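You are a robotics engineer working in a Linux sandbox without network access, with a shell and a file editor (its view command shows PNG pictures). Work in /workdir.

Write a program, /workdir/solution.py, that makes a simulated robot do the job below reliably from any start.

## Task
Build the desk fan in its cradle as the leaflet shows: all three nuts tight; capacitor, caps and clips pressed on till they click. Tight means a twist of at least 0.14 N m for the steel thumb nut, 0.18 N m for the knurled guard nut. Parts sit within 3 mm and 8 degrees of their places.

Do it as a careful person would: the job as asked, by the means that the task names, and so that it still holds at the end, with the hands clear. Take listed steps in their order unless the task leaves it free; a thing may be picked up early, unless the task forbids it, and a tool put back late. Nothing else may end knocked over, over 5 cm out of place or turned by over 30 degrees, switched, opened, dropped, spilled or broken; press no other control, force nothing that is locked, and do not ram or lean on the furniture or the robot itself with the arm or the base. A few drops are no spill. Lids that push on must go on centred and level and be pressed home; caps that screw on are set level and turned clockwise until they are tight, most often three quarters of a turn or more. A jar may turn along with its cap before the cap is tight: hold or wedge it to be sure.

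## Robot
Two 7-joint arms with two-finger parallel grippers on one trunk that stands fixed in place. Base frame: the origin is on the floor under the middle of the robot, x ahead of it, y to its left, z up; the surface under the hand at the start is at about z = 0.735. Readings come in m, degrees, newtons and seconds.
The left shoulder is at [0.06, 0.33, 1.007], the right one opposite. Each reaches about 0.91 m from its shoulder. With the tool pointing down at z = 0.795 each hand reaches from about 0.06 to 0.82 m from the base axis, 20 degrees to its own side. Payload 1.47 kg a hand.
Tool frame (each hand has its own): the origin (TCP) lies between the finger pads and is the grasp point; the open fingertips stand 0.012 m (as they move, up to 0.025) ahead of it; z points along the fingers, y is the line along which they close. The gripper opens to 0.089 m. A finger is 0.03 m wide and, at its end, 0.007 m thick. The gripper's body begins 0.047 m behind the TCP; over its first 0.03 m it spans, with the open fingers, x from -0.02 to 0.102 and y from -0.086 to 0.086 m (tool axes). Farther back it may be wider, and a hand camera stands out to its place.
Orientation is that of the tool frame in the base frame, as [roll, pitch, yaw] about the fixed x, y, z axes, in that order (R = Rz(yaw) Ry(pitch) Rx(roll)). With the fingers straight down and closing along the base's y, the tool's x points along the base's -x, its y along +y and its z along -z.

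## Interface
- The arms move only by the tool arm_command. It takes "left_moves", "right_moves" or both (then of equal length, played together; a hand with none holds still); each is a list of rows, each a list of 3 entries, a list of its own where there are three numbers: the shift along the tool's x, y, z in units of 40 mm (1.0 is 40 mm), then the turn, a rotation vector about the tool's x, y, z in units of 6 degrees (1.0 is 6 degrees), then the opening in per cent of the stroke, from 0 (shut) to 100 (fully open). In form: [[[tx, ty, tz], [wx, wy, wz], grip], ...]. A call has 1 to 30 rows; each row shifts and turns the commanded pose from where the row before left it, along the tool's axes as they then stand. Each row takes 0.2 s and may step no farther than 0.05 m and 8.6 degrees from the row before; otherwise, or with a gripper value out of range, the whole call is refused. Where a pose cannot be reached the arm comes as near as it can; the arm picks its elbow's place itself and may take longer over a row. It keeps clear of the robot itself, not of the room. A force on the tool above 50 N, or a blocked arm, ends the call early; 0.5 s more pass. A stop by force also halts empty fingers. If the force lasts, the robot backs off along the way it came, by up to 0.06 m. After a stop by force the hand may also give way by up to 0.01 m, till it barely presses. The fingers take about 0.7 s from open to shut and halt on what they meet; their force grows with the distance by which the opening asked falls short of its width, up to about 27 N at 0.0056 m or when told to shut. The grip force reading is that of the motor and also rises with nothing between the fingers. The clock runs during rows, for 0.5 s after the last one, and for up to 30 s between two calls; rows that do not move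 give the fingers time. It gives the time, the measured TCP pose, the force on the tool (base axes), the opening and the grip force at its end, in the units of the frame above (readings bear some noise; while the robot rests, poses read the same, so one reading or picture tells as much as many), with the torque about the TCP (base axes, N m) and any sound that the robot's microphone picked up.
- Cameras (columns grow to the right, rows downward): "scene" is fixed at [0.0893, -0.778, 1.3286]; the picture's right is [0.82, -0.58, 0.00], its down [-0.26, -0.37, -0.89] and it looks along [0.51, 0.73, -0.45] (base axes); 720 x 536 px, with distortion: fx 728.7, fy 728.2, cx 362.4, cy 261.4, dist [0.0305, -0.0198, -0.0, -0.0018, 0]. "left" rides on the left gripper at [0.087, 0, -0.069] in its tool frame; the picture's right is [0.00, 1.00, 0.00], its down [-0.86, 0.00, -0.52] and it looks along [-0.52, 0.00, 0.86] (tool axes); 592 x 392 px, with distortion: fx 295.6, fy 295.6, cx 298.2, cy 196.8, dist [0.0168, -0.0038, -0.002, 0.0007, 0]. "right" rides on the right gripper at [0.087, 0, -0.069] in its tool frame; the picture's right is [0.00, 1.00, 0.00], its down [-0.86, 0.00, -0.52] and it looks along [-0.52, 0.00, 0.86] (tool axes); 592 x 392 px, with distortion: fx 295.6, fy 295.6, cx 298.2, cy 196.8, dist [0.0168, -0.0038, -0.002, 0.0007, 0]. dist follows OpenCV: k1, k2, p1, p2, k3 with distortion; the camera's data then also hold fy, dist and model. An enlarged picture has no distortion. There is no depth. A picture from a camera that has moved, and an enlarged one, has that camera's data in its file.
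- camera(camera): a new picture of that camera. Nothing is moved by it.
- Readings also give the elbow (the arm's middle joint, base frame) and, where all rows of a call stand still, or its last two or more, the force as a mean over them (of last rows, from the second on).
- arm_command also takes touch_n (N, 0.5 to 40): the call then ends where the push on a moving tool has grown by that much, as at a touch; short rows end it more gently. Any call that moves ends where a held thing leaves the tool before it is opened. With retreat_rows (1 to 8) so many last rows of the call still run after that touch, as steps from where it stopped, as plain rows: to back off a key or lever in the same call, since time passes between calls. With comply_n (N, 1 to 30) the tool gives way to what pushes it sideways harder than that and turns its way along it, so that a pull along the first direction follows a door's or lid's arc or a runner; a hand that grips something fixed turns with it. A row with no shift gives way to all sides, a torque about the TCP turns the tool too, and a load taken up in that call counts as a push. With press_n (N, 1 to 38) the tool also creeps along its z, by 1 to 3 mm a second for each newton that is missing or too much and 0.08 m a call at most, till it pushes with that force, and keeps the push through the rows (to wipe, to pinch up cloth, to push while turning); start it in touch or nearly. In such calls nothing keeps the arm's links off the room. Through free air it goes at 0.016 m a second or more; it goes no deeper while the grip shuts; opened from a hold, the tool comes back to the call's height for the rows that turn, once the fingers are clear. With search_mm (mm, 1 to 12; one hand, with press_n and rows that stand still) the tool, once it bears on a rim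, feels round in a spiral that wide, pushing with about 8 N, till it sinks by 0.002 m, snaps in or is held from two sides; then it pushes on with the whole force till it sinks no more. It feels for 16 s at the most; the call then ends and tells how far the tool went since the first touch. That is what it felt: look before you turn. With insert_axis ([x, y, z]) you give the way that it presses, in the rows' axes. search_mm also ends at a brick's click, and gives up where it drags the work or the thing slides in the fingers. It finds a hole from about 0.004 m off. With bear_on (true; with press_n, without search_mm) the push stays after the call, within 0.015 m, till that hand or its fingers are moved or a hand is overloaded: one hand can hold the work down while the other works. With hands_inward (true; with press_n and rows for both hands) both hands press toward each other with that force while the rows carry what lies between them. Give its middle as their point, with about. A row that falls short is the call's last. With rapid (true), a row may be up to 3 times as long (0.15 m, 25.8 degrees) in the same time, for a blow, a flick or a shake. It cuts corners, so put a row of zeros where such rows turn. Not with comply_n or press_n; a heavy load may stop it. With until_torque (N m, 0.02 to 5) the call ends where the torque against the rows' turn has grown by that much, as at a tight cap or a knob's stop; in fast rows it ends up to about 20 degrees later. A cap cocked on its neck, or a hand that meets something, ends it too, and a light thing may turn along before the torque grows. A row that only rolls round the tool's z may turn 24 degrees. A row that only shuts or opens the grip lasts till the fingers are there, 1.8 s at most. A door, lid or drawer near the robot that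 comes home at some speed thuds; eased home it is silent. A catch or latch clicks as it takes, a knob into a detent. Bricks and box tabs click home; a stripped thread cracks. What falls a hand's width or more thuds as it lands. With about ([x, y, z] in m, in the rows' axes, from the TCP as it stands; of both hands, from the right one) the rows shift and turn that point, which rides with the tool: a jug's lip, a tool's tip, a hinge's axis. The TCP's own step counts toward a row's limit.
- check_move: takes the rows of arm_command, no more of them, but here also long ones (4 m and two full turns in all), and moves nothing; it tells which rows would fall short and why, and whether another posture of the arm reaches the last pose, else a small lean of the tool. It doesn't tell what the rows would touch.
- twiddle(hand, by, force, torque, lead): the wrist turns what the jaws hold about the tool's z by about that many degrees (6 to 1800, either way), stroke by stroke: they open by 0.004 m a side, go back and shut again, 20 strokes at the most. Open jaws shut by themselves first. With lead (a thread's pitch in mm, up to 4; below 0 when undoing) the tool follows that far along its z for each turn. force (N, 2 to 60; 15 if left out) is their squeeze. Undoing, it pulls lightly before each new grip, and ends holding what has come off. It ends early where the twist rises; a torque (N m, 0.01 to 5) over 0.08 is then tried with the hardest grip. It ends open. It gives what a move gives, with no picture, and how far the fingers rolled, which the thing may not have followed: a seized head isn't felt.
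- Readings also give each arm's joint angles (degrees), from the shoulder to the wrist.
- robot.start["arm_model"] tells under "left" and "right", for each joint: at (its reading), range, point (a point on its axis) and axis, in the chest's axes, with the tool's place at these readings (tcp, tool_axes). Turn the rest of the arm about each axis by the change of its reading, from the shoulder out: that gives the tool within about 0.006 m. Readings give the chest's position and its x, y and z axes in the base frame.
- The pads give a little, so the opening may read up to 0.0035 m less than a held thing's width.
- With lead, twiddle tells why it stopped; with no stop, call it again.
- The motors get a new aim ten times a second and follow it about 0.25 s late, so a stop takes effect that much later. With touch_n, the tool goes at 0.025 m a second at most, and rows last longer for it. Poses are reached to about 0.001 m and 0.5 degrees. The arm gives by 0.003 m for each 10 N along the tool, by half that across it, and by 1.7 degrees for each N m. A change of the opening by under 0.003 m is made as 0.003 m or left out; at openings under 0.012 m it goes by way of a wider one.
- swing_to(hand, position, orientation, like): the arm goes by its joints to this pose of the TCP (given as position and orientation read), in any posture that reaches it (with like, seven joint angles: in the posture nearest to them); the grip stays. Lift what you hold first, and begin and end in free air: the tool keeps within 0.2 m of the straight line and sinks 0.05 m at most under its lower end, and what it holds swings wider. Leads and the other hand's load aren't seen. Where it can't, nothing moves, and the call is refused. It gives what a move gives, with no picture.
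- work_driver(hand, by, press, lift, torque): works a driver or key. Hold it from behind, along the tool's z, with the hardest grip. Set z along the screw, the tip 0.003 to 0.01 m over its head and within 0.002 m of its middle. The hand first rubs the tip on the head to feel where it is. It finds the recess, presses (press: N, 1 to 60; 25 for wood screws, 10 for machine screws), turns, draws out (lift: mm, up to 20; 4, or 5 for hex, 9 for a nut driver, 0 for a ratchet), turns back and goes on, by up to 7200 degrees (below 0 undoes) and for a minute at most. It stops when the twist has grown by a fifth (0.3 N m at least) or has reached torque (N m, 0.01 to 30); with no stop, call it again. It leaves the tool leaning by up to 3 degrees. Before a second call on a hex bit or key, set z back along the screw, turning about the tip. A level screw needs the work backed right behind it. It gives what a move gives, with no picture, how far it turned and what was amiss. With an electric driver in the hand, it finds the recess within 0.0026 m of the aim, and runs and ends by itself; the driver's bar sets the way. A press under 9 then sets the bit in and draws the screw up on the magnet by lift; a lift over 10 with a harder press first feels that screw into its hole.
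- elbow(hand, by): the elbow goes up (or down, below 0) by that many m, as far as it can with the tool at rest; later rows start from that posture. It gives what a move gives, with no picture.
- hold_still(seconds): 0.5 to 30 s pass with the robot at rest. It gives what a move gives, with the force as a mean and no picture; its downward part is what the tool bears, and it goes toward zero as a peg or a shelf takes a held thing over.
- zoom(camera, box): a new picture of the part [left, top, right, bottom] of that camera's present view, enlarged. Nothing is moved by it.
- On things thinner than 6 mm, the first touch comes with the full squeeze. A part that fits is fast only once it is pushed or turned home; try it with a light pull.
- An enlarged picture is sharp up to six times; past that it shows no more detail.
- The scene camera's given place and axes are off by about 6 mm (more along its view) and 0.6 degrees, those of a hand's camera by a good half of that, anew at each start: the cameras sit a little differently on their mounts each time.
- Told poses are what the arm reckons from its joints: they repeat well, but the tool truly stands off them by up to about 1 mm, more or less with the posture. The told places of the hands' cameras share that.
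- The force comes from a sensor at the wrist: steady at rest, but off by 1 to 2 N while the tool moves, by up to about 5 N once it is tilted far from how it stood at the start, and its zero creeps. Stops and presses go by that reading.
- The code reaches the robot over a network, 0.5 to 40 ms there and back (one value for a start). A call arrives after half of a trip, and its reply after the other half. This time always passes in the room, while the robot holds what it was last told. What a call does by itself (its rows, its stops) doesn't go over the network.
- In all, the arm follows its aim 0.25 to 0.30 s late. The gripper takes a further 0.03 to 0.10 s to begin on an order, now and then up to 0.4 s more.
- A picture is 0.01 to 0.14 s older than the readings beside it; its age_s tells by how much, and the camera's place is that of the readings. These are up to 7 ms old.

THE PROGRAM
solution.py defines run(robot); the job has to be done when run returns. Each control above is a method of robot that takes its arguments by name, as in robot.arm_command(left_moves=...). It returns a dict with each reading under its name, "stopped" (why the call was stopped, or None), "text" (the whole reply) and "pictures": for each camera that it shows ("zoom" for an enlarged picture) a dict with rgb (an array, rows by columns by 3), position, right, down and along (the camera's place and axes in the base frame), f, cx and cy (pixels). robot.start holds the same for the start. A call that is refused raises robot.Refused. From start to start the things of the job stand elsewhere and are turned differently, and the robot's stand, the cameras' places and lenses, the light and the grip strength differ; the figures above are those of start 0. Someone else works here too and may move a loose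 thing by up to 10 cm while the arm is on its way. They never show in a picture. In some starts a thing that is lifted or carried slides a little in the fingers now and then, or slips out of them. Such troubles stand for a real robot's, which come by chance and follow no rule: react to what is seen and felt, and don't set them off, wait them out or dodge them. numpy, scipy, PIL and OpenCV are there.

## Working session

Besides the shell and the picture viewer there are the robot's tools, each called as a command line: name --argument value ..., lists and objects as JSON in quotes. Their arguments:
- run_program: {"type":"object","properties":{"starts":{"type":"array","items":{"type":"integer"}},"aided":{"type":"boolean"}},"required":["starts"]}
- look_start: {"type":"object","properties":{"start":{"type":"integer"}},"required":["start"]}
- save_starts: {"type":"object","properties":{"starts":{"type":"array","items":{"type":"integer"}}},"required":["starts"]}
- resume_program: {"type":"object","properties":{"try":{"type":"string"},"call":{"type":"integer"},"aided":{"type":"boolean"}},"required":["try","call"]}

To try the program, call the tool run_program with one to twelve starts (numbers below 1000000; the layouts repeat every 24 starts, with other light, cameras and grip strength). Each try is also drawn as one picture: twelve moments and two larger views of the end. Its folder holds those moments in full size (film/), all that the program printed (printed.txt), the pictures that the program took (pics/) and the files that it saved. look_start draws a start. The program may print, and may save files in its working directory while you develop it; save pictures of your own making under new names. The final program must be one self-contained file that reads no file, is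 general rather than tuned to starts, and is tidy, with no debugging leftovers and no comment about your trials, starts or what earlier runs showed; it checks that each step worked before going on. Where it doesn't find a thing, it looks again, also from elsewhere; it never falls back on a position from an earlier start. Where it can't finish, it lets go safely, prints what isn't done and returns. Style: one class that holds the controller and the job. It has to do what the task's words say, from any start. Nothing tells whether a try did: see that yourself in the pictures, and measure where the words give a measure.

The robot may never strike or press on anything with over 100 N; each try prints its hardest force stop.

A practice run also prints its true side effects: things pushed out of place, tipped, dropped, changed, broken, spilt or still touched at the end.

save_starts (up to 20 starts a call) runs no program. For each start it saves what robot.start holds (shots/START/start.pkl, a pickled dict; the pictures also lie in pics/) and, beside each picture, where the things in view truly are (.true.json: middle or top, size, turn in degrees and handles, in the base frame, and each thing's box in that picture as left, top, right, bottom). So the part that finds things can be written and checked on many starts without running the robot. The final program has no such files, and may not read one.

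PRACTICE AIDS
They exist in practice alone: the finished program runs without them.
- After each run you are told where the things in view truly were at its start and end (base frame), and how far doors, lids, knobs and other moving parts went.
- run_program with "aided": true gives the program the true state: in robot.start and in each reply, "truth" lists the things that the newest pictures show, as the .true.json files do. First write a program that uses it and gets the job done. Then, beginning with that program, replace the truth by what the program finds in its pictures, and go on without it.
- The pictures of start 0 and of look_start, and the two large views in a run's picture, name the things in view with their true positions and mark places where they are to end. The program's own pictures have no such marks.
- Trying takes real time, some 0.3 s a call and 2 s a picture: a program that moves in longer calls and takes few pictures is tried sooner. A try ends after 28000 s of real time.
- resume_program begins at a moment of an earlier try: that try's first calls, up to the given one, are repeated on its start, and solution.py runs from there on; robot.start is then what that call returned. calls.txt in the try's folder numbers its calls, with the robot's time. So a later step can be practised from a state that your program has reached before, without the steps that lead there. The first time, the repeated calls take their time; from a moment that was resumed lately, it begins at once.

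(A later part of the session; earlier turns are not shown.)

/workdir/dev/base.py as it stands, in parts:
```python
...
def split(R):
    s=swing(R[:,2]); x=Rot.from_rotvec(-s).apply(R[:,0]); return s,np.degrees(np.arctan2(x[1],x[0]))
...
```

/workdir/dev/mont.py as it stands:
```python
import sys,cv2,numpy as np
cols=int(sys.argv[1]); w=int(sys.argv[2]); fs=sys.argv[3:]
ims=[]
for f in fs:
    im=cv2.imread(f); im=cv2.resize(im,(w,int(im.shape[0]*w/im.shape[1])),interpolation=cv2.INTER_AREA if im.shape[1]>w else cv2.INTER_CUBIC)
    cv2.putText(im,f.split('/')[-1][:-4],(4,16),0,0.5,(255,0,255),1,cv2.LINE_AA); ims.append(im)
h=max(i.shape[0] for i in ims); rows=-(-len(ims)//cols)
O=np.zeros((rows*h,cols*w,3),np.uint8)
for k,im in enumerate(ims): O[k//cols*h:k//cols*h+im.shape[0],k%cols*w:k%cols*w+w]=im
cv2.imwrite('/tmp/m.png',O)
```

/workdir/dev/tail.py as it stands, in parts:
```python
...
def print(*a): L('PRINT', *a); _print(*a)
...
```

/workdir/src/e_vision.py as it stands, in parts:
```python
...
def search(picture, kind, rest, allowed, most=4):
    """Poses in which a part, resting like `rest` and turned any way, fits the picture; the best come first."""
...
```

View /workdir/runs/021_start1/film.png

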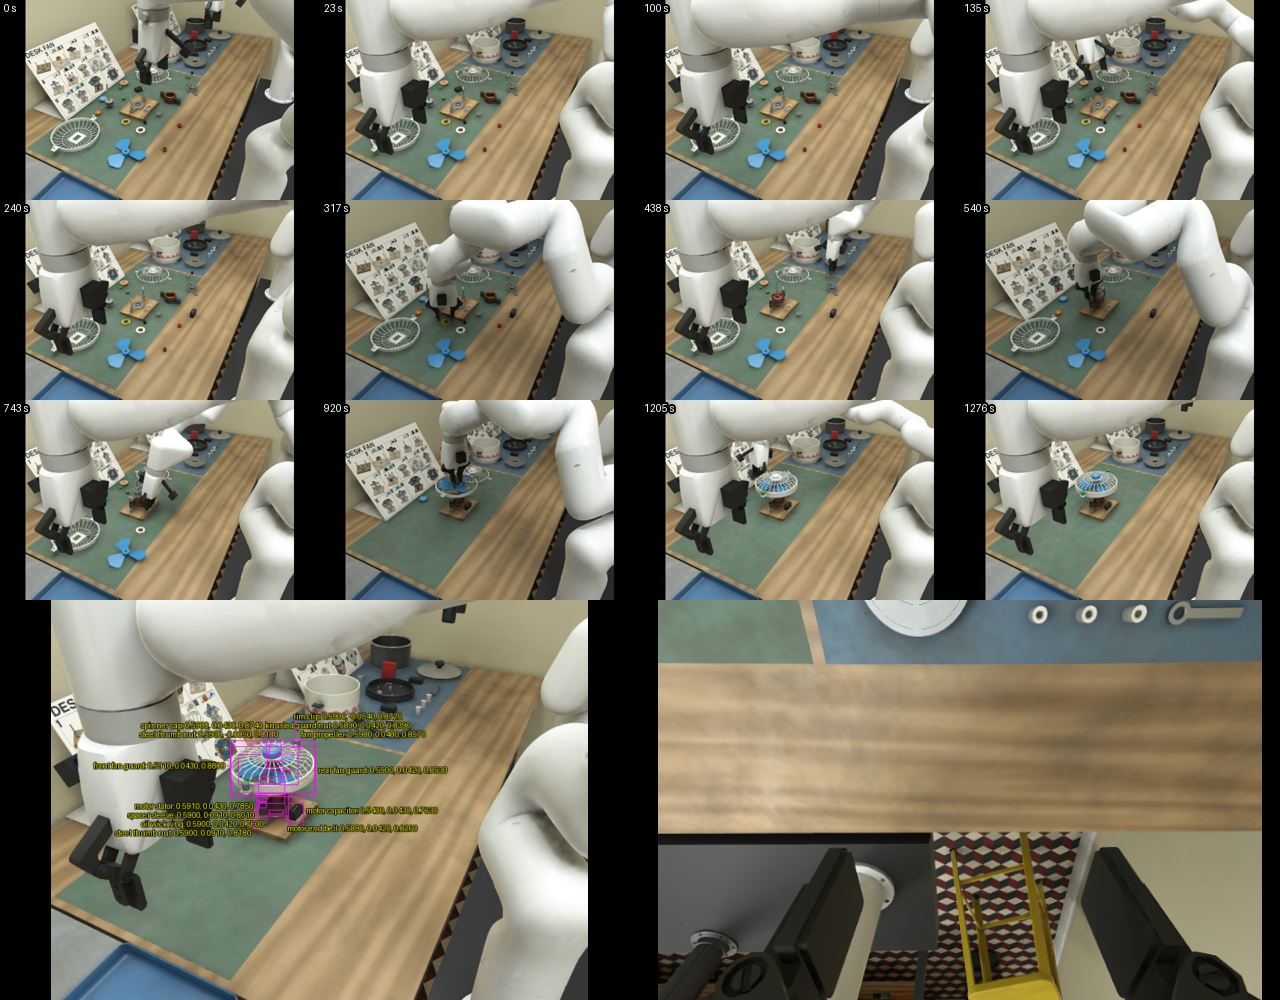

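```bash
cd /workdir; W=260 dev/ls 021_start1 "STEP 17" "STEP 18" | head -24; echo; W=150 N=60 dev/ls 021_start4 "STEP 9" | grep -v "take_stock"; grep take_stock runs/021_start4/log.txt | grep -o "thumb nut[^;]*"
```

```text
STEP 17 clip clock 993.00 real 1552
 take clip [749.4 -53.6 743.1] (right, 6.7, -12, 12, 4.0, open, 24, az, 60, -75)
 fit113 take clip sup 0.27 col 1.00 d [0.1 0.6 0.1] [-0. -0. 0.] at [-96.2 -159.4 0.1] slant 0.00
PRINT Setback: the clip is not where it was.
 take_stock 3s wooden stand 0.61 [755. -93.] 0; badge cap 0.48 [760. 64.] 0; clip 0.29 [749. -54.] 0
 take clip [749.2 -53.6 743.1] (right, 6.7, -12, 12, 4.0, open, 24, az, 60, -75)
 fit114 take clip sup 0.26 col 1.00 d [0.5 0.3 0. ] [-0. -0. -0.] at [-96.5 -159.6 0.1] slant 0.00
PRINT Setback: the clip is not where it was.
 take_stock 3s wooden stand 0.61 [755. -93.] 0; badge cap 0.48 [760. 64.] 0; clip 0.20 [749. -54.] 0
 take clip [749.1 -53.5 743.1] (right, 6.7, -12, 12, 4.0, open, 24, az, 60, -75)
 fit115 take clip sup 0.26 col 1.00 d [0.5 0.1 0.1] [-0. 0. -0.] at [-96.6 -159.5 0. ] slant 0.00
PRINT Setback: the clip is not where it was.
 take_stock 3s wooden stand 0.61 [755. -93.] 0; badge cap 0.48 [760. 64.] 0; clip 0.14 [749. -54.] 0
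 take clip [749.2 -54.1 743.1] (right, 6.9, -12, 12, 4.0, open, 24, az, 60, -75)
 fit116 take clip sup 0.27 col 1.00 d [0.3 1.1 0. ] [-0. -0. 0.] at [-96.3 -159.4 0. ] slant 0.00
 fit117 take clip sup 0.36 col 1.00 d [0.1 -0.2 0.1] [-0. -0. -0.] at [-96.5 -159.5 0.1] slant 0.00
 fit118 weigh_up clip sup 0.49 col 0.53 d [0.1 0.3 0.1] [-0. -0.1 -0.1] at [-96.5 -159.6 20.5] slant 0.12
 fit119 weigh_up clip sup 0.51 col 0.07 d [0.1 -0. -0.1] [-0.1 -0.4 -0. ] at [-95.5 0.3 156.3] slant 0.15
 fit120 sight rear guard sup 0.32 col 0.00 d [0.3 0.3 0.1] [0. -0. -0.5] at [0.3 -0.3 96.1] slant 0.00
 insert 19s height 130.26
 #689 r 5 {press_n: 10} t 1222.10 [592.2 -59.7 896.8] F [-2.6, -0.8, 9.6] T 0.04 az -75 j3 -10 w 14.80 28.00 
 #690 r 5 {press_n: 15} t 1223.60 [592.2 -59.7 896.7] F [-5.4, -2.4, 15.8] T 0.06 az -75 j3 -10 w 14.80 27.30 
 #691 r 5 {press_n: 20} t 1225.20 [592. -60. 895.7] F [-8.8, -4.5, 19.4] T 0.08 az -75 j3 -10 w 14.80 27.90 {heard: snap}
 fit121 fit_part clip sup 0.44 col 1.00 d [-0.1 -0.3 1.2] [0. -0. -0.] at [-96.3 0.1 129.2] slant 0.01

STEP 9 nut clock 630.40 real 935
 plan_relay 0s capacitor None
 take nut [699.3 -82.4 740.5] (right, 1.9, 0, 0, 5.0, open, 30, az, 15, 60)
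 fit75 take nut sup 0.47 col 0.88 d [-0.1 -0.9 0.1] [-0. 0. -0.] at [-126.9 -109.9 0.1] slant 0.00
 fit76 take nut sup 0.51 col 0.35 d [-0.4 -0.3 0.2] [-0. 0. 0.] at [-127.2 -109.5 0.3] slant 0.00
 #349 r 4 t 654.30 [698.9 -82.5 784.9] F [0.2, 0.2, 0.0] T 0.01 az 15 j3 17 w 0.00 22.60 row 4: the held thing left the tool 
PRINT Setback: the nut has slipped out of the fingers.
 plan_relay 0s capacitor None
 take nut [700.2 -83. 740.5] (right, 1.7, 0, 0, 5.0, open, 30, az, 15, 60)
 fit77 take nut sup 0.49 col 0.88 d [-0.3 0.2 0.1] [-0. 0. -0.] at [-126.3 -110.6 0.1] slant 0.00
 fit78 take nut sup 0.53 col 0.41 d [-0.7 -0.6 0.2] [-0. 0. 0.] at [-126.9 -109.9 0.3] slant 0.00
 fit79 weigh_up nut sup 0.56 col 0.29 d [0. -0.6 -0.1] [0. -0.2 0. ] at [-126.4 -109.4 20.7] slant 0.18
 #396 r 12 t 741.00 [653.3 -47.9 840.1] F [0.2, 0.4, 0.4] T 0.02 az 34 j3 14 w 0.00 22.80 row 5: the held thing left the tool 
PRINT Setback: the right hand did not get where it was sent.
 plan_relay 0s capacitor None
 take nut [657.8 -26.2 740.5] (right, 1.3, 0, 0, 5.0, open, 30, az, -15, 60)
 fit80 take nut sup 0.48 col 1.00 d [1. -0.4 -0. ] [0. 0. -0.] at [-70. -69.6 -0.1] slant 0.00
 fit81 take nut sup 0.52 col 0.94 d [0.6 -0.4 -0.1] [-0. 0. 0.] at [-70.4 -70.2 -0.2] slant 0.00
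 fit82 weigh_up nut sup 0.47 col 0.88 d [-0.3 -1.1 -0.1] [0. 0.2 -0. ] at [-70.1 -69.8 20.1] slant 0.22
 fit83 weigh_up nut sup 0.35 col 0.06 d [-0.1 -0.3 0.1] [0. 0.2 -0. ] at [-47.3 1.1 101.2] slant 0.49
 fit84 sight cradle sup 0.44 col 0.00 d [0.2 -0.3 0.1] [0. 0. 0.2] at [-0.3 -0.2 0.1] slant 0.00
 insert 12s height 80.12
PRINT Setback: the nut does not get tight.
 plan_relay 0s nut (array([520., 220.]), 0)
 take nut [572.8 442.5 744.3] (left, 18.2, -60, 0, -9.000000000000002, open, 30, az, 86, -45)
 fit85 take nut sup 0.03 col 0.00 d [-0.2 0.8 -0. ] [-0. 0. 0.] at [394.1 16.2 9.7] slant 90.00
PRINT Setback: the nut is not where it was.
 plan_relay 1s nut (array([520., 220.]), 0)
 take nut [530.2 442.5 744.3] (left, 18.3, -60, 0, -9.000000000000002, open, 30, az, 86, -45)
 fit86 take nut sup 0.03 col 0.00 d [0.1 0.5 -0. ] [-0. 0. -0.] at [393.8 58.5 9.7] slant 90.00
PRINT Setback: the nut is not where it was.
PRINT Stopped: the nut could not be fitted. Not fitted: thumb nut, capacitor, rear guard, guard nut, propeller, spinner cap, front guard, clip, guard 
END clock 1153.00 real 1620
thumb nut 0.57 [485.   4.] 0
thumb nut 0.56 [699. -82.] 0
thumb nut 0.56 [700. -83.] 0
thumb nut 0.56 [658. -26.] 0
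thumb nut 0.27 [573. 443.] 90
thumb nut 0.29 [530. 443.] 90
```

```bash
cd /workdir; for s in 1 4 5 8; do echo start $s; grep "weigh_up" runs/021_start$s/log.txt | python3 -c "
import sys,re,numpy as np
n=0
for l in sys.stdin:
    v=[np.array(x.split(),float) for x in re.findall(r'\[(.*?)\]',l)]; n+=1
    if abs(v[0]).max()>1.3 or abs(v[1]).max()>2 or float(re.search(r'sup (\S+)',l)[1])<.36: print(re.sub(' +',' ',l.strip()))
print(n)"; done; ALL=1 W=150 N=400 dev/ls 021_start4 "STEP 9" | grep -A16 "fit82" | cut -c1-140;  ALL=1 W=150 N=12 dev/ls 021_start4 "STEP 9" | tail -5
```

```text
start 1
40
start 4
fit65 weigh_up end bell sup 0.33 col 0.56 d [-0.2 0. 0.3] [-0.3 -0.1 1.7] at [ -0.4 -0.2 156.7] slant 0.20
fit66 weigh_up end bell sup 0.47 col 0.44 d [-0.2 -0. 0.3] [0.2 0.4 5.1] at [ 0. -0.1 156.6] slant 0.57
fit83 weigh_up thumb nut sup 0.35 col 0.06 d [-0.1 -0.3 0.1] [ 0. 0.2 -0. ] at [-47.3 1.1 101.2] slant 0.49
28
start 5
22
start 8
42
 fit82 weigh_up nut sup 0.47 col 0.88 d [-0.3 -1.1 -0.1] [0. 0.2 -0. ] at [-70.1 -69.8 20.1] slant 0.22
 #443 r 15 t 830.60 [587.7 -3.9 865.5] F [0.4, -0.1, -0.2] T 0.00 az 60 j3 20 w 19.20 28.00 
 fit83 weigh_up nut sup 0.35 col 0.06 d [-0.1 -0.3 0.1] [0. 0.2 -0. ] at [-47.3 1.1 101.2] slant 0.49
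 fit84 sight cradle sup 0.44 col 0.00 d [0.2 -0.3 0.1] [0. 0. 0.2] at [-0.3 -0.2 0.1] slant 0.00
 #446 r 1 t 832.00 [589.1 -4.2 863.1] F [0.1, 0.0, -0.7] T 0.02 az 60 j3 20 w 19.20 27.80 
 #447 r 4 {touch_n: 5} t 833.30 [589. -4.4 855.6] F [0.0, -0.2, -0.4] T 0.02 az 60 j3 20 w 19.20 27.90 
 #448 r 4 {touch_n: 6} t 834.60 [589.5 -4.2 844.7] F [1.5, 1.8, 0.1] T 0.01 az 60 j3 20 w 19.20 28.20 
 insert 12s height 80.12
 #449 r 6 t 836.50 [588.8 -4. 841.9] F [0.4, 0.0, -0.5] T 0.02 az 90 j3 25 w 24.40 0.00 
 #450 r 5 t 838.70 [589.3 -3.9 842.8] F [0.7, 0.4, 0.2] T 0.01 az 155 j3 37 w 19.60 27.40 
 #451 r 6 {until_torque: 0.11} t 840.50 [589.3 -4.3 842.7] F [0.5, -0.1, -0.1] T 0.01 az 25 j3 14 w 19.60 28.00 
 #452 r 8 t 843.60 [589.2 -3.9 843. ] F [0.2, -0.3, -0.3] T 0.01 az 155 j3 37 w 20.00 27.70 
 #453 r 6 {until_torque: 0.11} t 845.40 [589.8 -3.4 842.9] F [0.7, -0.5, -0.3] T 0.01 az 25 j3 13 w 20.00 27.60 
 #454 r 8 t 848.30 [589.4 -3.6 842.8] F [0.1, -0.1, -0.1] T 0.02 az 155 j3 38 w 19.60 27.80 
 #455 r 6 {until_torque: 0.11} t 850.00 [589.3 -3.7 842.7] F [0.0, 0.0, -0.2] T 0.01 az 25 j3 13 w 19.60 28.10 
 #456 r 8 t 853.00 [589.4 -3.6 842.6] F [0.4, -0.5, 0.0] T 0.01 az 155 j3 38 w 19.60 27.90 
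 #457 r 6 {until_torque: 0.11} t 854.70 [589.1 -3.4 842.6] F [0.4, -0.8, -0.4] T 0.01 az 25 j3 14 w 19.60 27.30 
 #341 swing l 0 t 640.90 [401. 520. 1059.] F [0.9, 0.5, -0.5] T 0.00 az 0 j3 2 w 88.40 0.10 
 #342 r 30 t 647.80 [687.2 -96.1 834.4] F [0.7, 0.2, 0.4] T 0.01 az 14 j3 18 w 50.00 0.00 
 #343 r 3 t 649.00 [697.5 -81.3 817.7] F [-0.3, -0.2, -0.2] T 0.02 az 15 j3 18 w 50.00 0.00 
 fit75 take nut sup 0.47 col 0.88 d [-0.1 -0.9 0.1] [-0. 0. -0.] at [-126.9 -109.9 0.1] slant 0.00
 #345 r 4 t 650.40 [697.6 -82.9 781.4] F [0.2, 0.3, 0.2] T 0.00 az 15 j3 17 w 30.00 0.10 
```

```bash
cd /workdir; python3 dev/mont.py 4 320 runs/021_start4/f0{76,79,82,83,84,85}.jpg runs/021_start1/f11{3,7}.jpg
```

```text
(no output)
```

View /tmp/m.png

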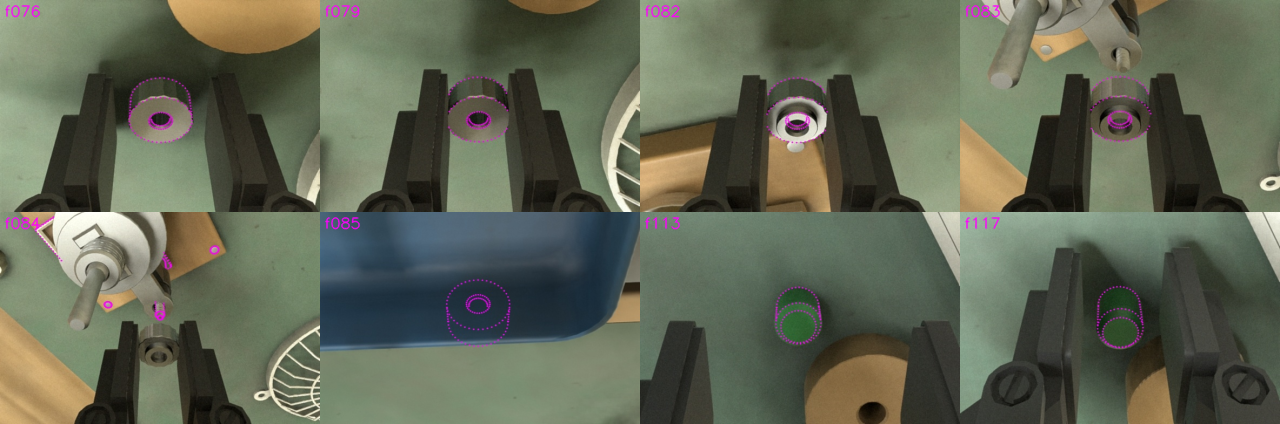

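```bash
cd /workdir; W=150 N=60 dev/ls 021_start5 "STEP 0" | grep -v "take_stock\|capacitor\|spinner\|collar\|bush\|stator"| head -36; grep take_stock runs/021_start5/log.txt | grep -o "rotor[^;]*" | tr '\n' ';'; python3 dev/mont.py 4 320 $(grep "fit.* take rotor\|fit.*weigh_up rotor" runs/021_start5/log.txt | sed 's/ *fit\([0-9]*\).*/\1/' | xargs printf 'runs/021_start5/f%03d.jpg ')
```

```text
 plan_relay 0s rotor (array([340., 80.]), 90)
 take rotor [732.4 -89.6 750.4] (right, 5.1, 48, 0, 66.0, open, 18, az, 3, 0)
 fit5 take rotor sup 0.25 col 1.00 d [0.5 -1.7 -0.1] [-0. 0. 0.6] at [-37.7 -82.2 16.6] slant 90.00
PRINT Setback: the rotor is not where it was.
 plan_relay 0s rotor (array([340., 80.]), 90)
 take rotor [732.5 -90.1 750.3] (right, 5.1, 48, 0, 66.0, open, 18, az, 2, 0)
 fit6 take rotor sup 0.24 col 1.00 d [0.1 -1.2 -0.1] [-0. 0. 0.6] at [-37.6 -81.8 16.5] slant 90.00
PRINT Setback: the rotor is not where it was.
 plan_relay 0s rotor None
 #156 r 6 {touch_n: 3} t 365.00 [454.8 119.6 760.1] F [0.0, 0.7, 0.0] T -0.04 az 0 j3 -64 w 34.10 25.90 row 6: TOUCH 
 fit16 sight cradle sup 0.50 col 0.83 d [-0.1 -0. 0.2] [0. -0. 0.1] at [-0. 0.1 0.2] slant 0.00
 #175 r 4 {touch_n: 6} t 400.90 [585.2 -61.9 793.1] F [0.1, 0.4, -0.1] T 0.01 az 45 j3 18 w 13.60 25.90 row 4: TOUCH 
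 #176 r 2 {press_n: 8, search_mm: 3} t 408.40 [582.6 -64. 787.6] F [1.5, 0.6, 0.8] T 0.00 az 45 j3 18 w 13.60 25.50 row 2: SANK 
 insert 24s height 22.61
STEP 1 oil wick ring clock 411.00 real 618
 plan_relay 0s rotor None
 take oil wick ring [667.5 -83. 737.6] (right, 3.3, 0, 0, 1.5, open, 44, az, 15, 45)
 fit18 take oil wick ring sup 0.47 col 0.86 d [-0.4 0.8 0.1] [-0. 0. -0.] at [-25.4 -76.3 0. ] slant 0.00
 #185 r 4 {touch_n: 6} t 419.90 [665.8 -82. 775.5] F [0.6, 0.9, -1.2] T 0.02 az 15 j3 -4 w 44.00 0.10 row 2: TOUCH 
PRINT Setback: the fingers met something on the way to the oil wick ring.
 plan_relay 0s rotor None
 take oil wick ring [667.6 -83.3 737.7] (right, 3.3, 0, 0, 1.5, open, 44, az, 15, 45)
 fit19 take oil wick ring sup 0.46 col 0.73 d [-0.1 1.3 0.1] [-0. 0. -0.] at [-25.3 -76.7 0.1] slant 0.00
 fit20 take oil wick ring sup 0.38 col 0.68 d [-0.6 0. 0.1] [-0. 0. -0.] at [-25.3 -76. 0.2] slant 0.00
 fit21 weigh_up oil wick ring sup 0.42 col 0.59 d [-0.3 0.2 -0.1] [-0.1 -0.1 -0. ] at [-25.7 -76.2 20. ] slant 0.19
 fit22 weigh_up oil wick ring sup 0.45 col 0.50 d [-0.2 -0. 0.1] [-0. -0.6 0. ] at [0. -0.3 48.2] slant 0.56
 fit23 sight cradle sup 0.51 col 0.68 d [0. 0. 0.] [0. 0. 0.1] at [0. -0. 0.] slant 0.00
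 #240 r 6 {touch_n: 6} t 527.80 [590.9 -56. 786.6] F [-0.2, 0.8, -0.1] T 0.01 az 45 j3 16 w 32.90 25.80 row 5: TOUCH 
 #241 r 2 {press_n: 8, search_mm: 3} t 531.40 [589.7 -56.6 781. ] F [0.0, 0.7, 1.3] T 0.01 az 45 j3 15 w 32.90 26.00 row 2: SANK 
 insert 17s height 21.76
 fit24 fit_part oil wick ring sup 0.59 col 1.00 d [-0. 0. 0.2] [0.1 0.2 -0. ] at [0. 0. 21.7] slant 0.18
 plan_relay 0s rotor None
 fit29 sight cradle sup 0.54 col 0.82 d [-0.1 -0.2 -0. ] [0. 0. 0.] at [-0.2 0.1 -0. ] slant 0.00
 insert 14s height 32.05
STEP 3 rotor clock 559.30 real 801
 plan_relay 0s rotor None
rotor 0.34 [732. -90.] 90;rotor 0.24 [732. -90.] 90;rotor 0.22 [613. 385.] 90;rotor 0.23 [614. 385.] 90;rotor 0.25 [740. -95.] 90;rotor 0.23 [616. 318.] 90;rotor 0.21 [750. -89.] 90;rotor 0.23 [675. -80.] 90;
```

View /tmp/m.png

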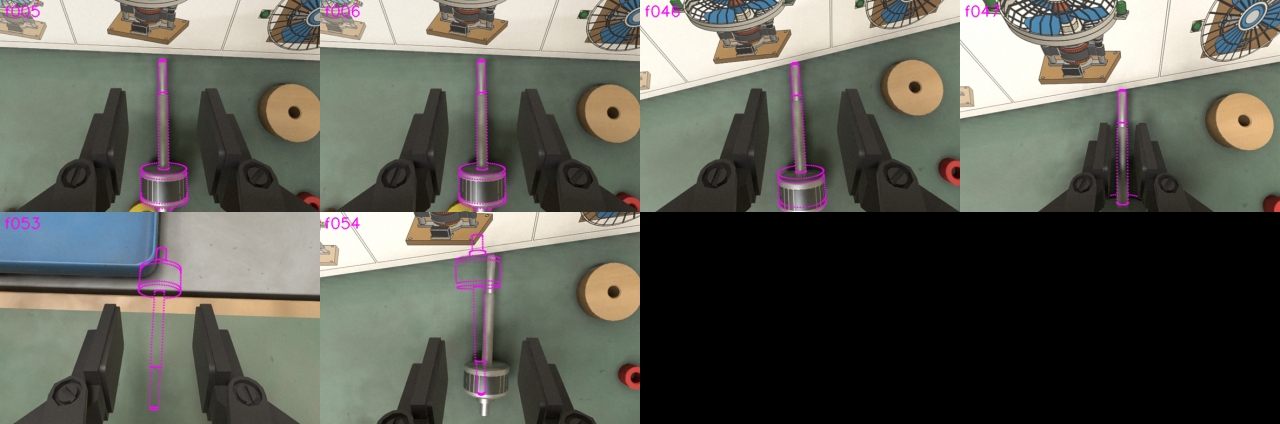

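```bash
cd /workdir && wc -l src/*.py && cat src/a_head.py src/b_shape.py src/c_hand.py
```

```text
  100 src/a_head.py
  132 src/b_shape.py
  104 src/c_hand.py
  198 src/d_parts.py
  231 src/e_vision.py
  173 src/f_control.py
  145 src/g_look.py
  115 src/h_plan.py
  302 src/i_job.py
 1500 total
"""Builds the desk fan in its cradle with two arms and their hand cameras.

Every part is found by colour, measured by fitting the edges of a small solid model to
enlarged pictures, measured again in the fingers, and set on its seat by feel.
Shapes are written in mm; everything else is in m, degrees and N.
"""
from functools import cache
from itertools import product
from types import SimpleNamespace as Record

import cv2
import numpy as np
from scipy.ndimage import maximum_filter1d
from scipy.spatial import cKDTree
from scipy.spatial.transform import Rotation

MM = 0.001
UP = np.array([0.0, 0.0, 1.0])


# ---------------------------------------------------------------- frames

def frame(position=(0, 0, 0), axes=np.eye(3)):
    """A 4 x 4 pose."""
    pose = np.eye(4)
    pose[:3, :3], pose[:3, 3] = axes, position
    return pose


def turn(vector):
    """The matrix of a rotation vector in degrees."""
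    return Rotation.from_rotvec(vector, degrees=True).as_matrix()


def rotation_vector(axes):
    return Rotation.from_matrix(axes[:3, :3]).as_rotvec(degrees=True)


def upright(position, yaw=0.0):
    return frame(position, turn(yaw * UP))


def inverse(pose):
    return frame(-pose[:3, 3] @ pose[:3, :3], pose[:3, :3].T)


def apply(pose, points):
    return np.asarray(points, float) @ pose[:3, :3].T + pose[:3, 3]


def shifted(pose, by):
    pose = pose.copy()
    pose[..., :3, 3] += by
    return pose


def turned(pose, vector, about):
    """The pose after a turn about a point, both given in the outer frame."""
    spin = turn(vector)
    return frame(about - spin @ about, spin) @ pose


def difference(start, end):
    """The shift (mm) and the turn (degrees) from one pose to another."""
    return np.r_[(end - start)[:3, 3] / MM, rotation_vector(end @ inverse(start))]


def nearest_between(start, end, pose):
    """The pose nearest to a given one on the straight way through two others."""
    way = difference(start, end)
    way *= way @ difference(start, pose) / max(way @ way, 1e-9)
    return frame(start[:3, 3] + way[:3] * MM, turn(way[3:]) @ start[:3, :3])


def wrap(angle, period=360.0):
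    return (angle + period / 2) % period - period / 2


def bearing(vector):
    return np.degrees(np.arctan2(vector[..., 1], vector[..., 0]))


def heading(angle):
    return turn(angle * UP)[:, 0]


def lean(axis, towards=UP):
    """The shortest rotation vector that takes `towards` to `axis`."""
    normal = np.cross(towards, axis)
    size = np.linalg.norm(normal)
    if size < 1e-9:
        return np.zeros(3) if axis @ towards > 0 else np.array([180.0, 0, 0])
    return normal / size * np.degrees(np.arctan2(size, axis @ towards))


def slant(pose):
    """The angle between a pose's z axis and the vertical."""
    return np.degrees(np.arccos(np.clip(pose[2, 2], -1, 1)))


# ---------------------------------------------------------------- solid models

def circle(radius, z, spacing=3.0, at=(0, 0), least=8):
    angle = np.linspace(0, 2 * np.pi, int(least + 2 * np.pi * radius / spacing), endpoint=False)
    return np.c_[at[0] + radius * np.cos(angle), at[1] + radius * np.sin(angle), np.full(len(angle), z)]


def shell(outline, at=(0, 0)):
    """Points on the surface that a (radius, height) outline sweeps."""
    return np.vstack([circle(*place, at=at) for a, b in zip(outline, outline[1:])
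                      for place in np.linspace(a, b, int(2 + np.linalg.norm(np.subtract(a, b)) / 4))])


def lathe(outline, bore=0.0, bevel=0.0, at=(0, 0)):
    """A turned piece from its (radius, height) outline, with a bore bevelled at both ends."""
    low, high = outline[0][1], outline[-1][1]
    rims = list(outline)
    if bore:
        rims += [(bore, high - bevel), (bore, low + bevel)]
        rims += [(bore + bevel, high), (bore + bevel, low)] if bevel else []
    points = np.vstack([circle(*rim, at=at, least=24) for rim in rims])
    tangents = np.cross(UP, points - [*at, 0])
    walls, tubes = [], []
    for (r0, z0), (r1, z1) in zip(outline, outline[1:]):
        if z1 > z0:
            tubes.append((*at, bore, min(r0, r1), z0, z1))
        if z1 - z0 > 2.9 and r0 == r1:
            walls += [(*at, r0, z) for z in np.linspace(z0, z1, int(5.3 + (z1 - z0) / 2.5))[1:-1]]
    return dict(points=points, tangents=tangents / np.linalg.norm(tangents, axis=1, keepdims=True),
                walls=walls, tubes=tubes, skin=shell([(bore, low), *outline, (bore, high)], at))


def hoop(radius, z, at=(0, 0)):
    """A round edge that hides nothing."""
    points = circle(radius, z, at=at, least=24)
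    return dict(points=points, tangents=np.cross(UP, points - [*at, 0]) / radius)


def lines(ends):
    """Straight edges that hide nothing."""
    points, tangents = [], []
    for start, end in ends:
        step = np.subtract(end, start)
        count = int(2.1 + np.linalg.norm(step) / 2.5)
        points.append(start + np.outer((np.arange(count) + 0.5) / count, step))
        tangents.append(np.tile(step / np.linalg.norm(step), (count, 1)))
    return dict(points=np.vstack(points), tangents=np.vstack(tangents))


def rectangle(x0, x1, y0, y1, z):
    corners = [(x0, y0, z), (x1, y0, z), (x1, y1, z), (x0, y1, z)]
    return [(corners[k], corners[k - 1]) for k in range(4)]


def crate(x0, x1, y0, y1, z0, z1, spacing=4.0):
    """Points on the faces of a box."""
    steps = [np.linspace(a, b, int(2 + (b - a) / spacing)) for a, b in ((x0, x1), (y0, y1), (z0, z1))]
    grid = np.stack(np.meshgrid(*steps), -1).reshape(-1, 3)
    return grid[np.any((grid == (x0, y0, z0)) | (grid == (x1, y1, z1)), axis=1)]


def block(x0, x1, y0, y1, z0, z1):
    low, high = (rectangle(x0, x1, y0, y1, z) for z in (z0, z1))
    return dict(lines(low + high + [(a[0], b[0]) for a, b in zip(low, high)]),
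                boxes=[(x0, y0, z0, x1, y1, z1)], skin=crate(x0, x1, y0, y1, z0, z1))


def both_ways(x0, x1, *rest):
    return block(x0, x1, *rest), block(-x1, -x0, *rest)


def solid(*pieces):
    """Joins pieces into one shape in m, without the edges that lie buried in another piece."""
    shape = Record()
    for key, width in (("points", 3), ("tangents", 3), ("walls", 4), ("tubes", 6), ("boxes", 6), ("skin", 3)):
        rows = np.vstack([np.reshape(piece.get(key, []), (-1, width)) for piece in pieces])
        setattr(shape, key, rows if key == "tangents" else rows * MM)
    keep = []
    for piece in (piece for piece in pieces if "points" in piece):
        height = piece["points"][:, 2]
        points = piece["points"] + np.outer(np.sign((height.min() + height.max()) / 2 - height), 0.05 * UP)
        buried = np.zeros(len(points), bool)
        for other in (other for other in pieces if other is not piece):
            for x, y, bore, radius, z0, z1 in other.get("tubes", []):
                out = np.hypot(points[:, 0] - x, points[:, 1] - y)
                buried |= (out > bore + 0.1) & (out < radius - 0.1) & (points[:, 2] > z0) & (points[:, 2] < z1)
            for box in other.get("boxes", []):
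                buried |= np.all((points > box[:3]) & (points < box[3:]), axis=1)
        keep.append(~buried)
    keep = np.concatenate(keep)
    shape.points, shape.tangents = shape.points[keep], shape.tangents[keep]
    shape.middle = np.array([0, 0, shape.skin[:, 2].max() / 2])
    shape.radius = np.linalg.norm(shape.skin - shape.middle, axis=1).max()
    return shape


def hidden(shape, points, eye, shrink=0.15 * MM):
    """Which points the shape hides from the eye, all in the shape's own frame."""
    ray = eye - points
    ray[np.abs(ray) < 1e-9] = 1e-9
    covered = np.zeros(len(points), bool)
    if len(shape.tubes):
        x, y, bore, radius, z0, z1 = shape.tubes.T
        cuts = [(z - points[:, 2:]) / ray[:, 2:] for z in (z0 + shrink, z1 - shrink)]
        enter, leave = np.maximum(np.minimum(*cuts), 0), np.minimum(np.maximum(*cuts), 1)
        px, py, rx, ry = points[:, :1] - x, points[:, 1:2] - y, ray[:, :1], ray[:, 1:2]
        nearest = np.clip(-(px * rx + py * ry) / (rx ** 2 + ry ** 2), enter, leave)
        near, first, last = ((px + t * rx) ** 2 + (py + t * ry) ** 2 for t in (nearest, enter, leave))
        covered |= np.any((leave > enter) & (near < (radius - shrink) ** 2)
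                          & (np.maximum(first, last) > (bore + shrink * (bore > 0)) ** 2), axis=1)
    enter, leave = 0.0, 1.0
    for axis in range(3):
        cuts = [(side - points[:, axis, None]) / ray[:, axis, None]
                for side in (shape.boxes[:, axis] + shrink, shape.boxes[:, axis + 3] - shrink)]
        enter, leave = np.maximum(enter, np.minimum(*cuts)), np.minimum(leave, np.maximum(*cuts))
    return covered | np.any(enter < leave, axis=1)


def edges(shape, eye, thin=1):
    """The edge points that the eye sees and their directions, with the flanks of round pieces."""
    points, tangents = [shape.points], [shape.tangents]
    x, y, radius, z = shape.walls.T
    towards = np.arctan2(eye[1] - y, eye[0] - x)
    spread = np.arccos(np.minimum(radius / np.maximum(np.hypot(eye[0] - x, eye[1] - y), 1e-9), 1))
    for angle in (towards + spread, towards - spread):
        points.append(np.c_[x + radius * np.cos(angle), y + radius * np.sin(angle), z])
        tangents.append(np.tile(UP, (len(z), 1)))
    points, tangents = np.vstack(points)[::thin], np.vstack(tangents)[::thin]
    seen = ~hidden(shape, points, eye)
    return points[seen], tangents[seen]


# ---------------------------------------------------------------- arm and hand

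STROKE = 0.0887
WRIST_BACK, WRIST_SIDE, ARM_LENGTH = 0.247, 0.076, 0.642
PAD = 15 * MM
CAMERA = frame((0.08665, 0, -0.0696), turn([0, -31.15, 0]) @ turn(90 * UP))


def tip_reach(width):
    """How far the fingertips stand ahead of the TCP at an opening."""
    return np.interp(width / MM, [0, 11, 22, 31, 40, 51, 62, 75, 89],
                     [24.6, 25.1, 25.1, 24.8, 24.1, 22.8, 20.7, 17.2, 12.3]) * MM


@cache
def hand_boxes(width):
    """The hand as boxes (low corner, high corner) in the tool frame; the two pads come first."""
    half, tip = width / MM / 2, tip_reach(width) / MM
    finger = [(15, half, half + 7, tip - 40, tip), (9, half + 7, half + 13, tip - 45, tip - 8),
              (15, half, half + 19, -47, tip - 37), (8, half, half + 34, -60, tip - 47),
              (8, half, half + 51, -85, tip - 59)]
    boxes = [(-x, min(s * y0, s * y1), z0, x, max(s * y0, s * y1), z1)
             for x, y0, y1, z0, z1 in finger for s in (-1, 1)]
    boxes += [(-27, -53, -90, 27, 53, -45), (-40, -53, -300, 40, 53, -90), (-57, -16, -121, -27, 16, -81),
              (74, -16, -101, 104, 16, -65), (90, -16, -101, 113, 16, -76), (27, -7, -130, 90, 7, -85)]
    return np.array(boxes) * MM


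def finger_shape(width):
    """The fingers as a shape that hides things from the hand's camera."""
    return Record(tubes=[], boxes=hand_boxes(width)[:10] + np.array([-1, -0.4, -1, 1, 0.4, 0.6]) * MM)


def box_distance(boxes, points):
    """How far the nearest of the points is from each box; zero where one lies inside it."""
    square = sum((line - np.clip(line, boxes[:, axis, None], boxes[:, axis + 3, None])) ** 2
                 for axis, line in enumerate(np.ascontiguousarray(points.T)))
    return np.sqrt(square.min(1, initial=1))


@cache
def hand_skin(width):
    """Points on the hand's surface, in the tool frame."""
    return MM * np.vstack([crate(*box[[0, 3, 1, 4, 2, 5]], 15) for box in hand_boxes(width) / MM])


def tool_axes(azimuth, tilt=0.0):
    """Fingers down with the camera towards the azimuth; a tilt above zero lowers the camera."""
    return turn(azimuth * UP) @ np.diag([1.0, -1.0, -1.0]) @ turn([0, -tilt, 0])


def attitude(tool):
    """A tool's lean from straight down and its azimuth with that lean taken out."""
    swing = lean(tool[:3, 2], -UP)
    return swing, bearing(turn(-swing) @ tool[:3, 0])


def wrist_line(shoulder, tool):
    return tool[..., :3, 3] - WRIST_BACK * tool[..., :3, 2] - shoulder


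def stretch(shoulder, tool):
    """How long upper arm and forearm have to be together for a tool pose."""
    line = wrist_line(shoulder, tool)
    along = np.sum(line * tool[..., :3, 2], axis=-1)
    return np.hypot(along, np.sqrt(np.sum(line ** 2, axis=-1) - along ** 2) - WRIST_SIDE)


def wrist_turn(shoulder, tool):
    """About how far the last joint stands from the middle of its range."""
    return wrap(attitude(tool)[1] - bearing(wrist_line(shoulder, tool)))


def chain(model, angles):
    """Tool pose, joint points and joint axes in the chest frame."""
    pose, points, axes = np.eye(4), [], []
    for point, axis, angle in zip(np.array(model["point"]), np.array(model["axis"]), angles - model["at"]):
        points.append(apply(pose, point))
        axes.append(pose[:3, :3] @ axis)
        spin = cv2.Rodrigues(np.radians(angle) * axis / np.linalg.norm(axis))[0]
        pose = pose @ frame(point - spin @ point, spin)
    return pose @ frame(model["tcp"], np.transpose(model["tool_axes"])), np.array(points), np.array(axes)


def solve_arm(model, goal):
    """Joint angles with the elbow up for a tool pose in the chest frame, or None."""
    shoulder, sense = np.array(model["point"][0]), np.sign(model["axis"][0][2])
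    angles = np.array([sense * bearing(wrist_line(shoulder, goal)), 20, 0, 105, 0, 55,
                       -sense * wrist_turn(shoulder, goal)])
    free = [0, 1, 3, 4, 5, 6]
    for _ in range(50):
        pose, points, axes = chain(model, angles)
        error = np.r_[goal[:3, 3] - pose[:3, 3], 0.3 * np.radians(rotation_vector(goal @ inverse(pose)))]
        if np.linalg.norm(error) < 0.5 * MM:
            low, high = np.transpose(model["range"])
            return angles if np.all((angles > low + 8) & (angles < high - 8)) else None
        jacobian = np.c_[np.cross(axes, pose[:3, 3] - points), 0.3 * axes].T[:, free]
        step = np.degrees(jacobian.T @ np.linalg.solve(jacobian @ jacobian.T + 1e-4 * np.eye(6), error))
        angles[free] += step * min(1, 15 / np.abs(step).max())
    return None
```

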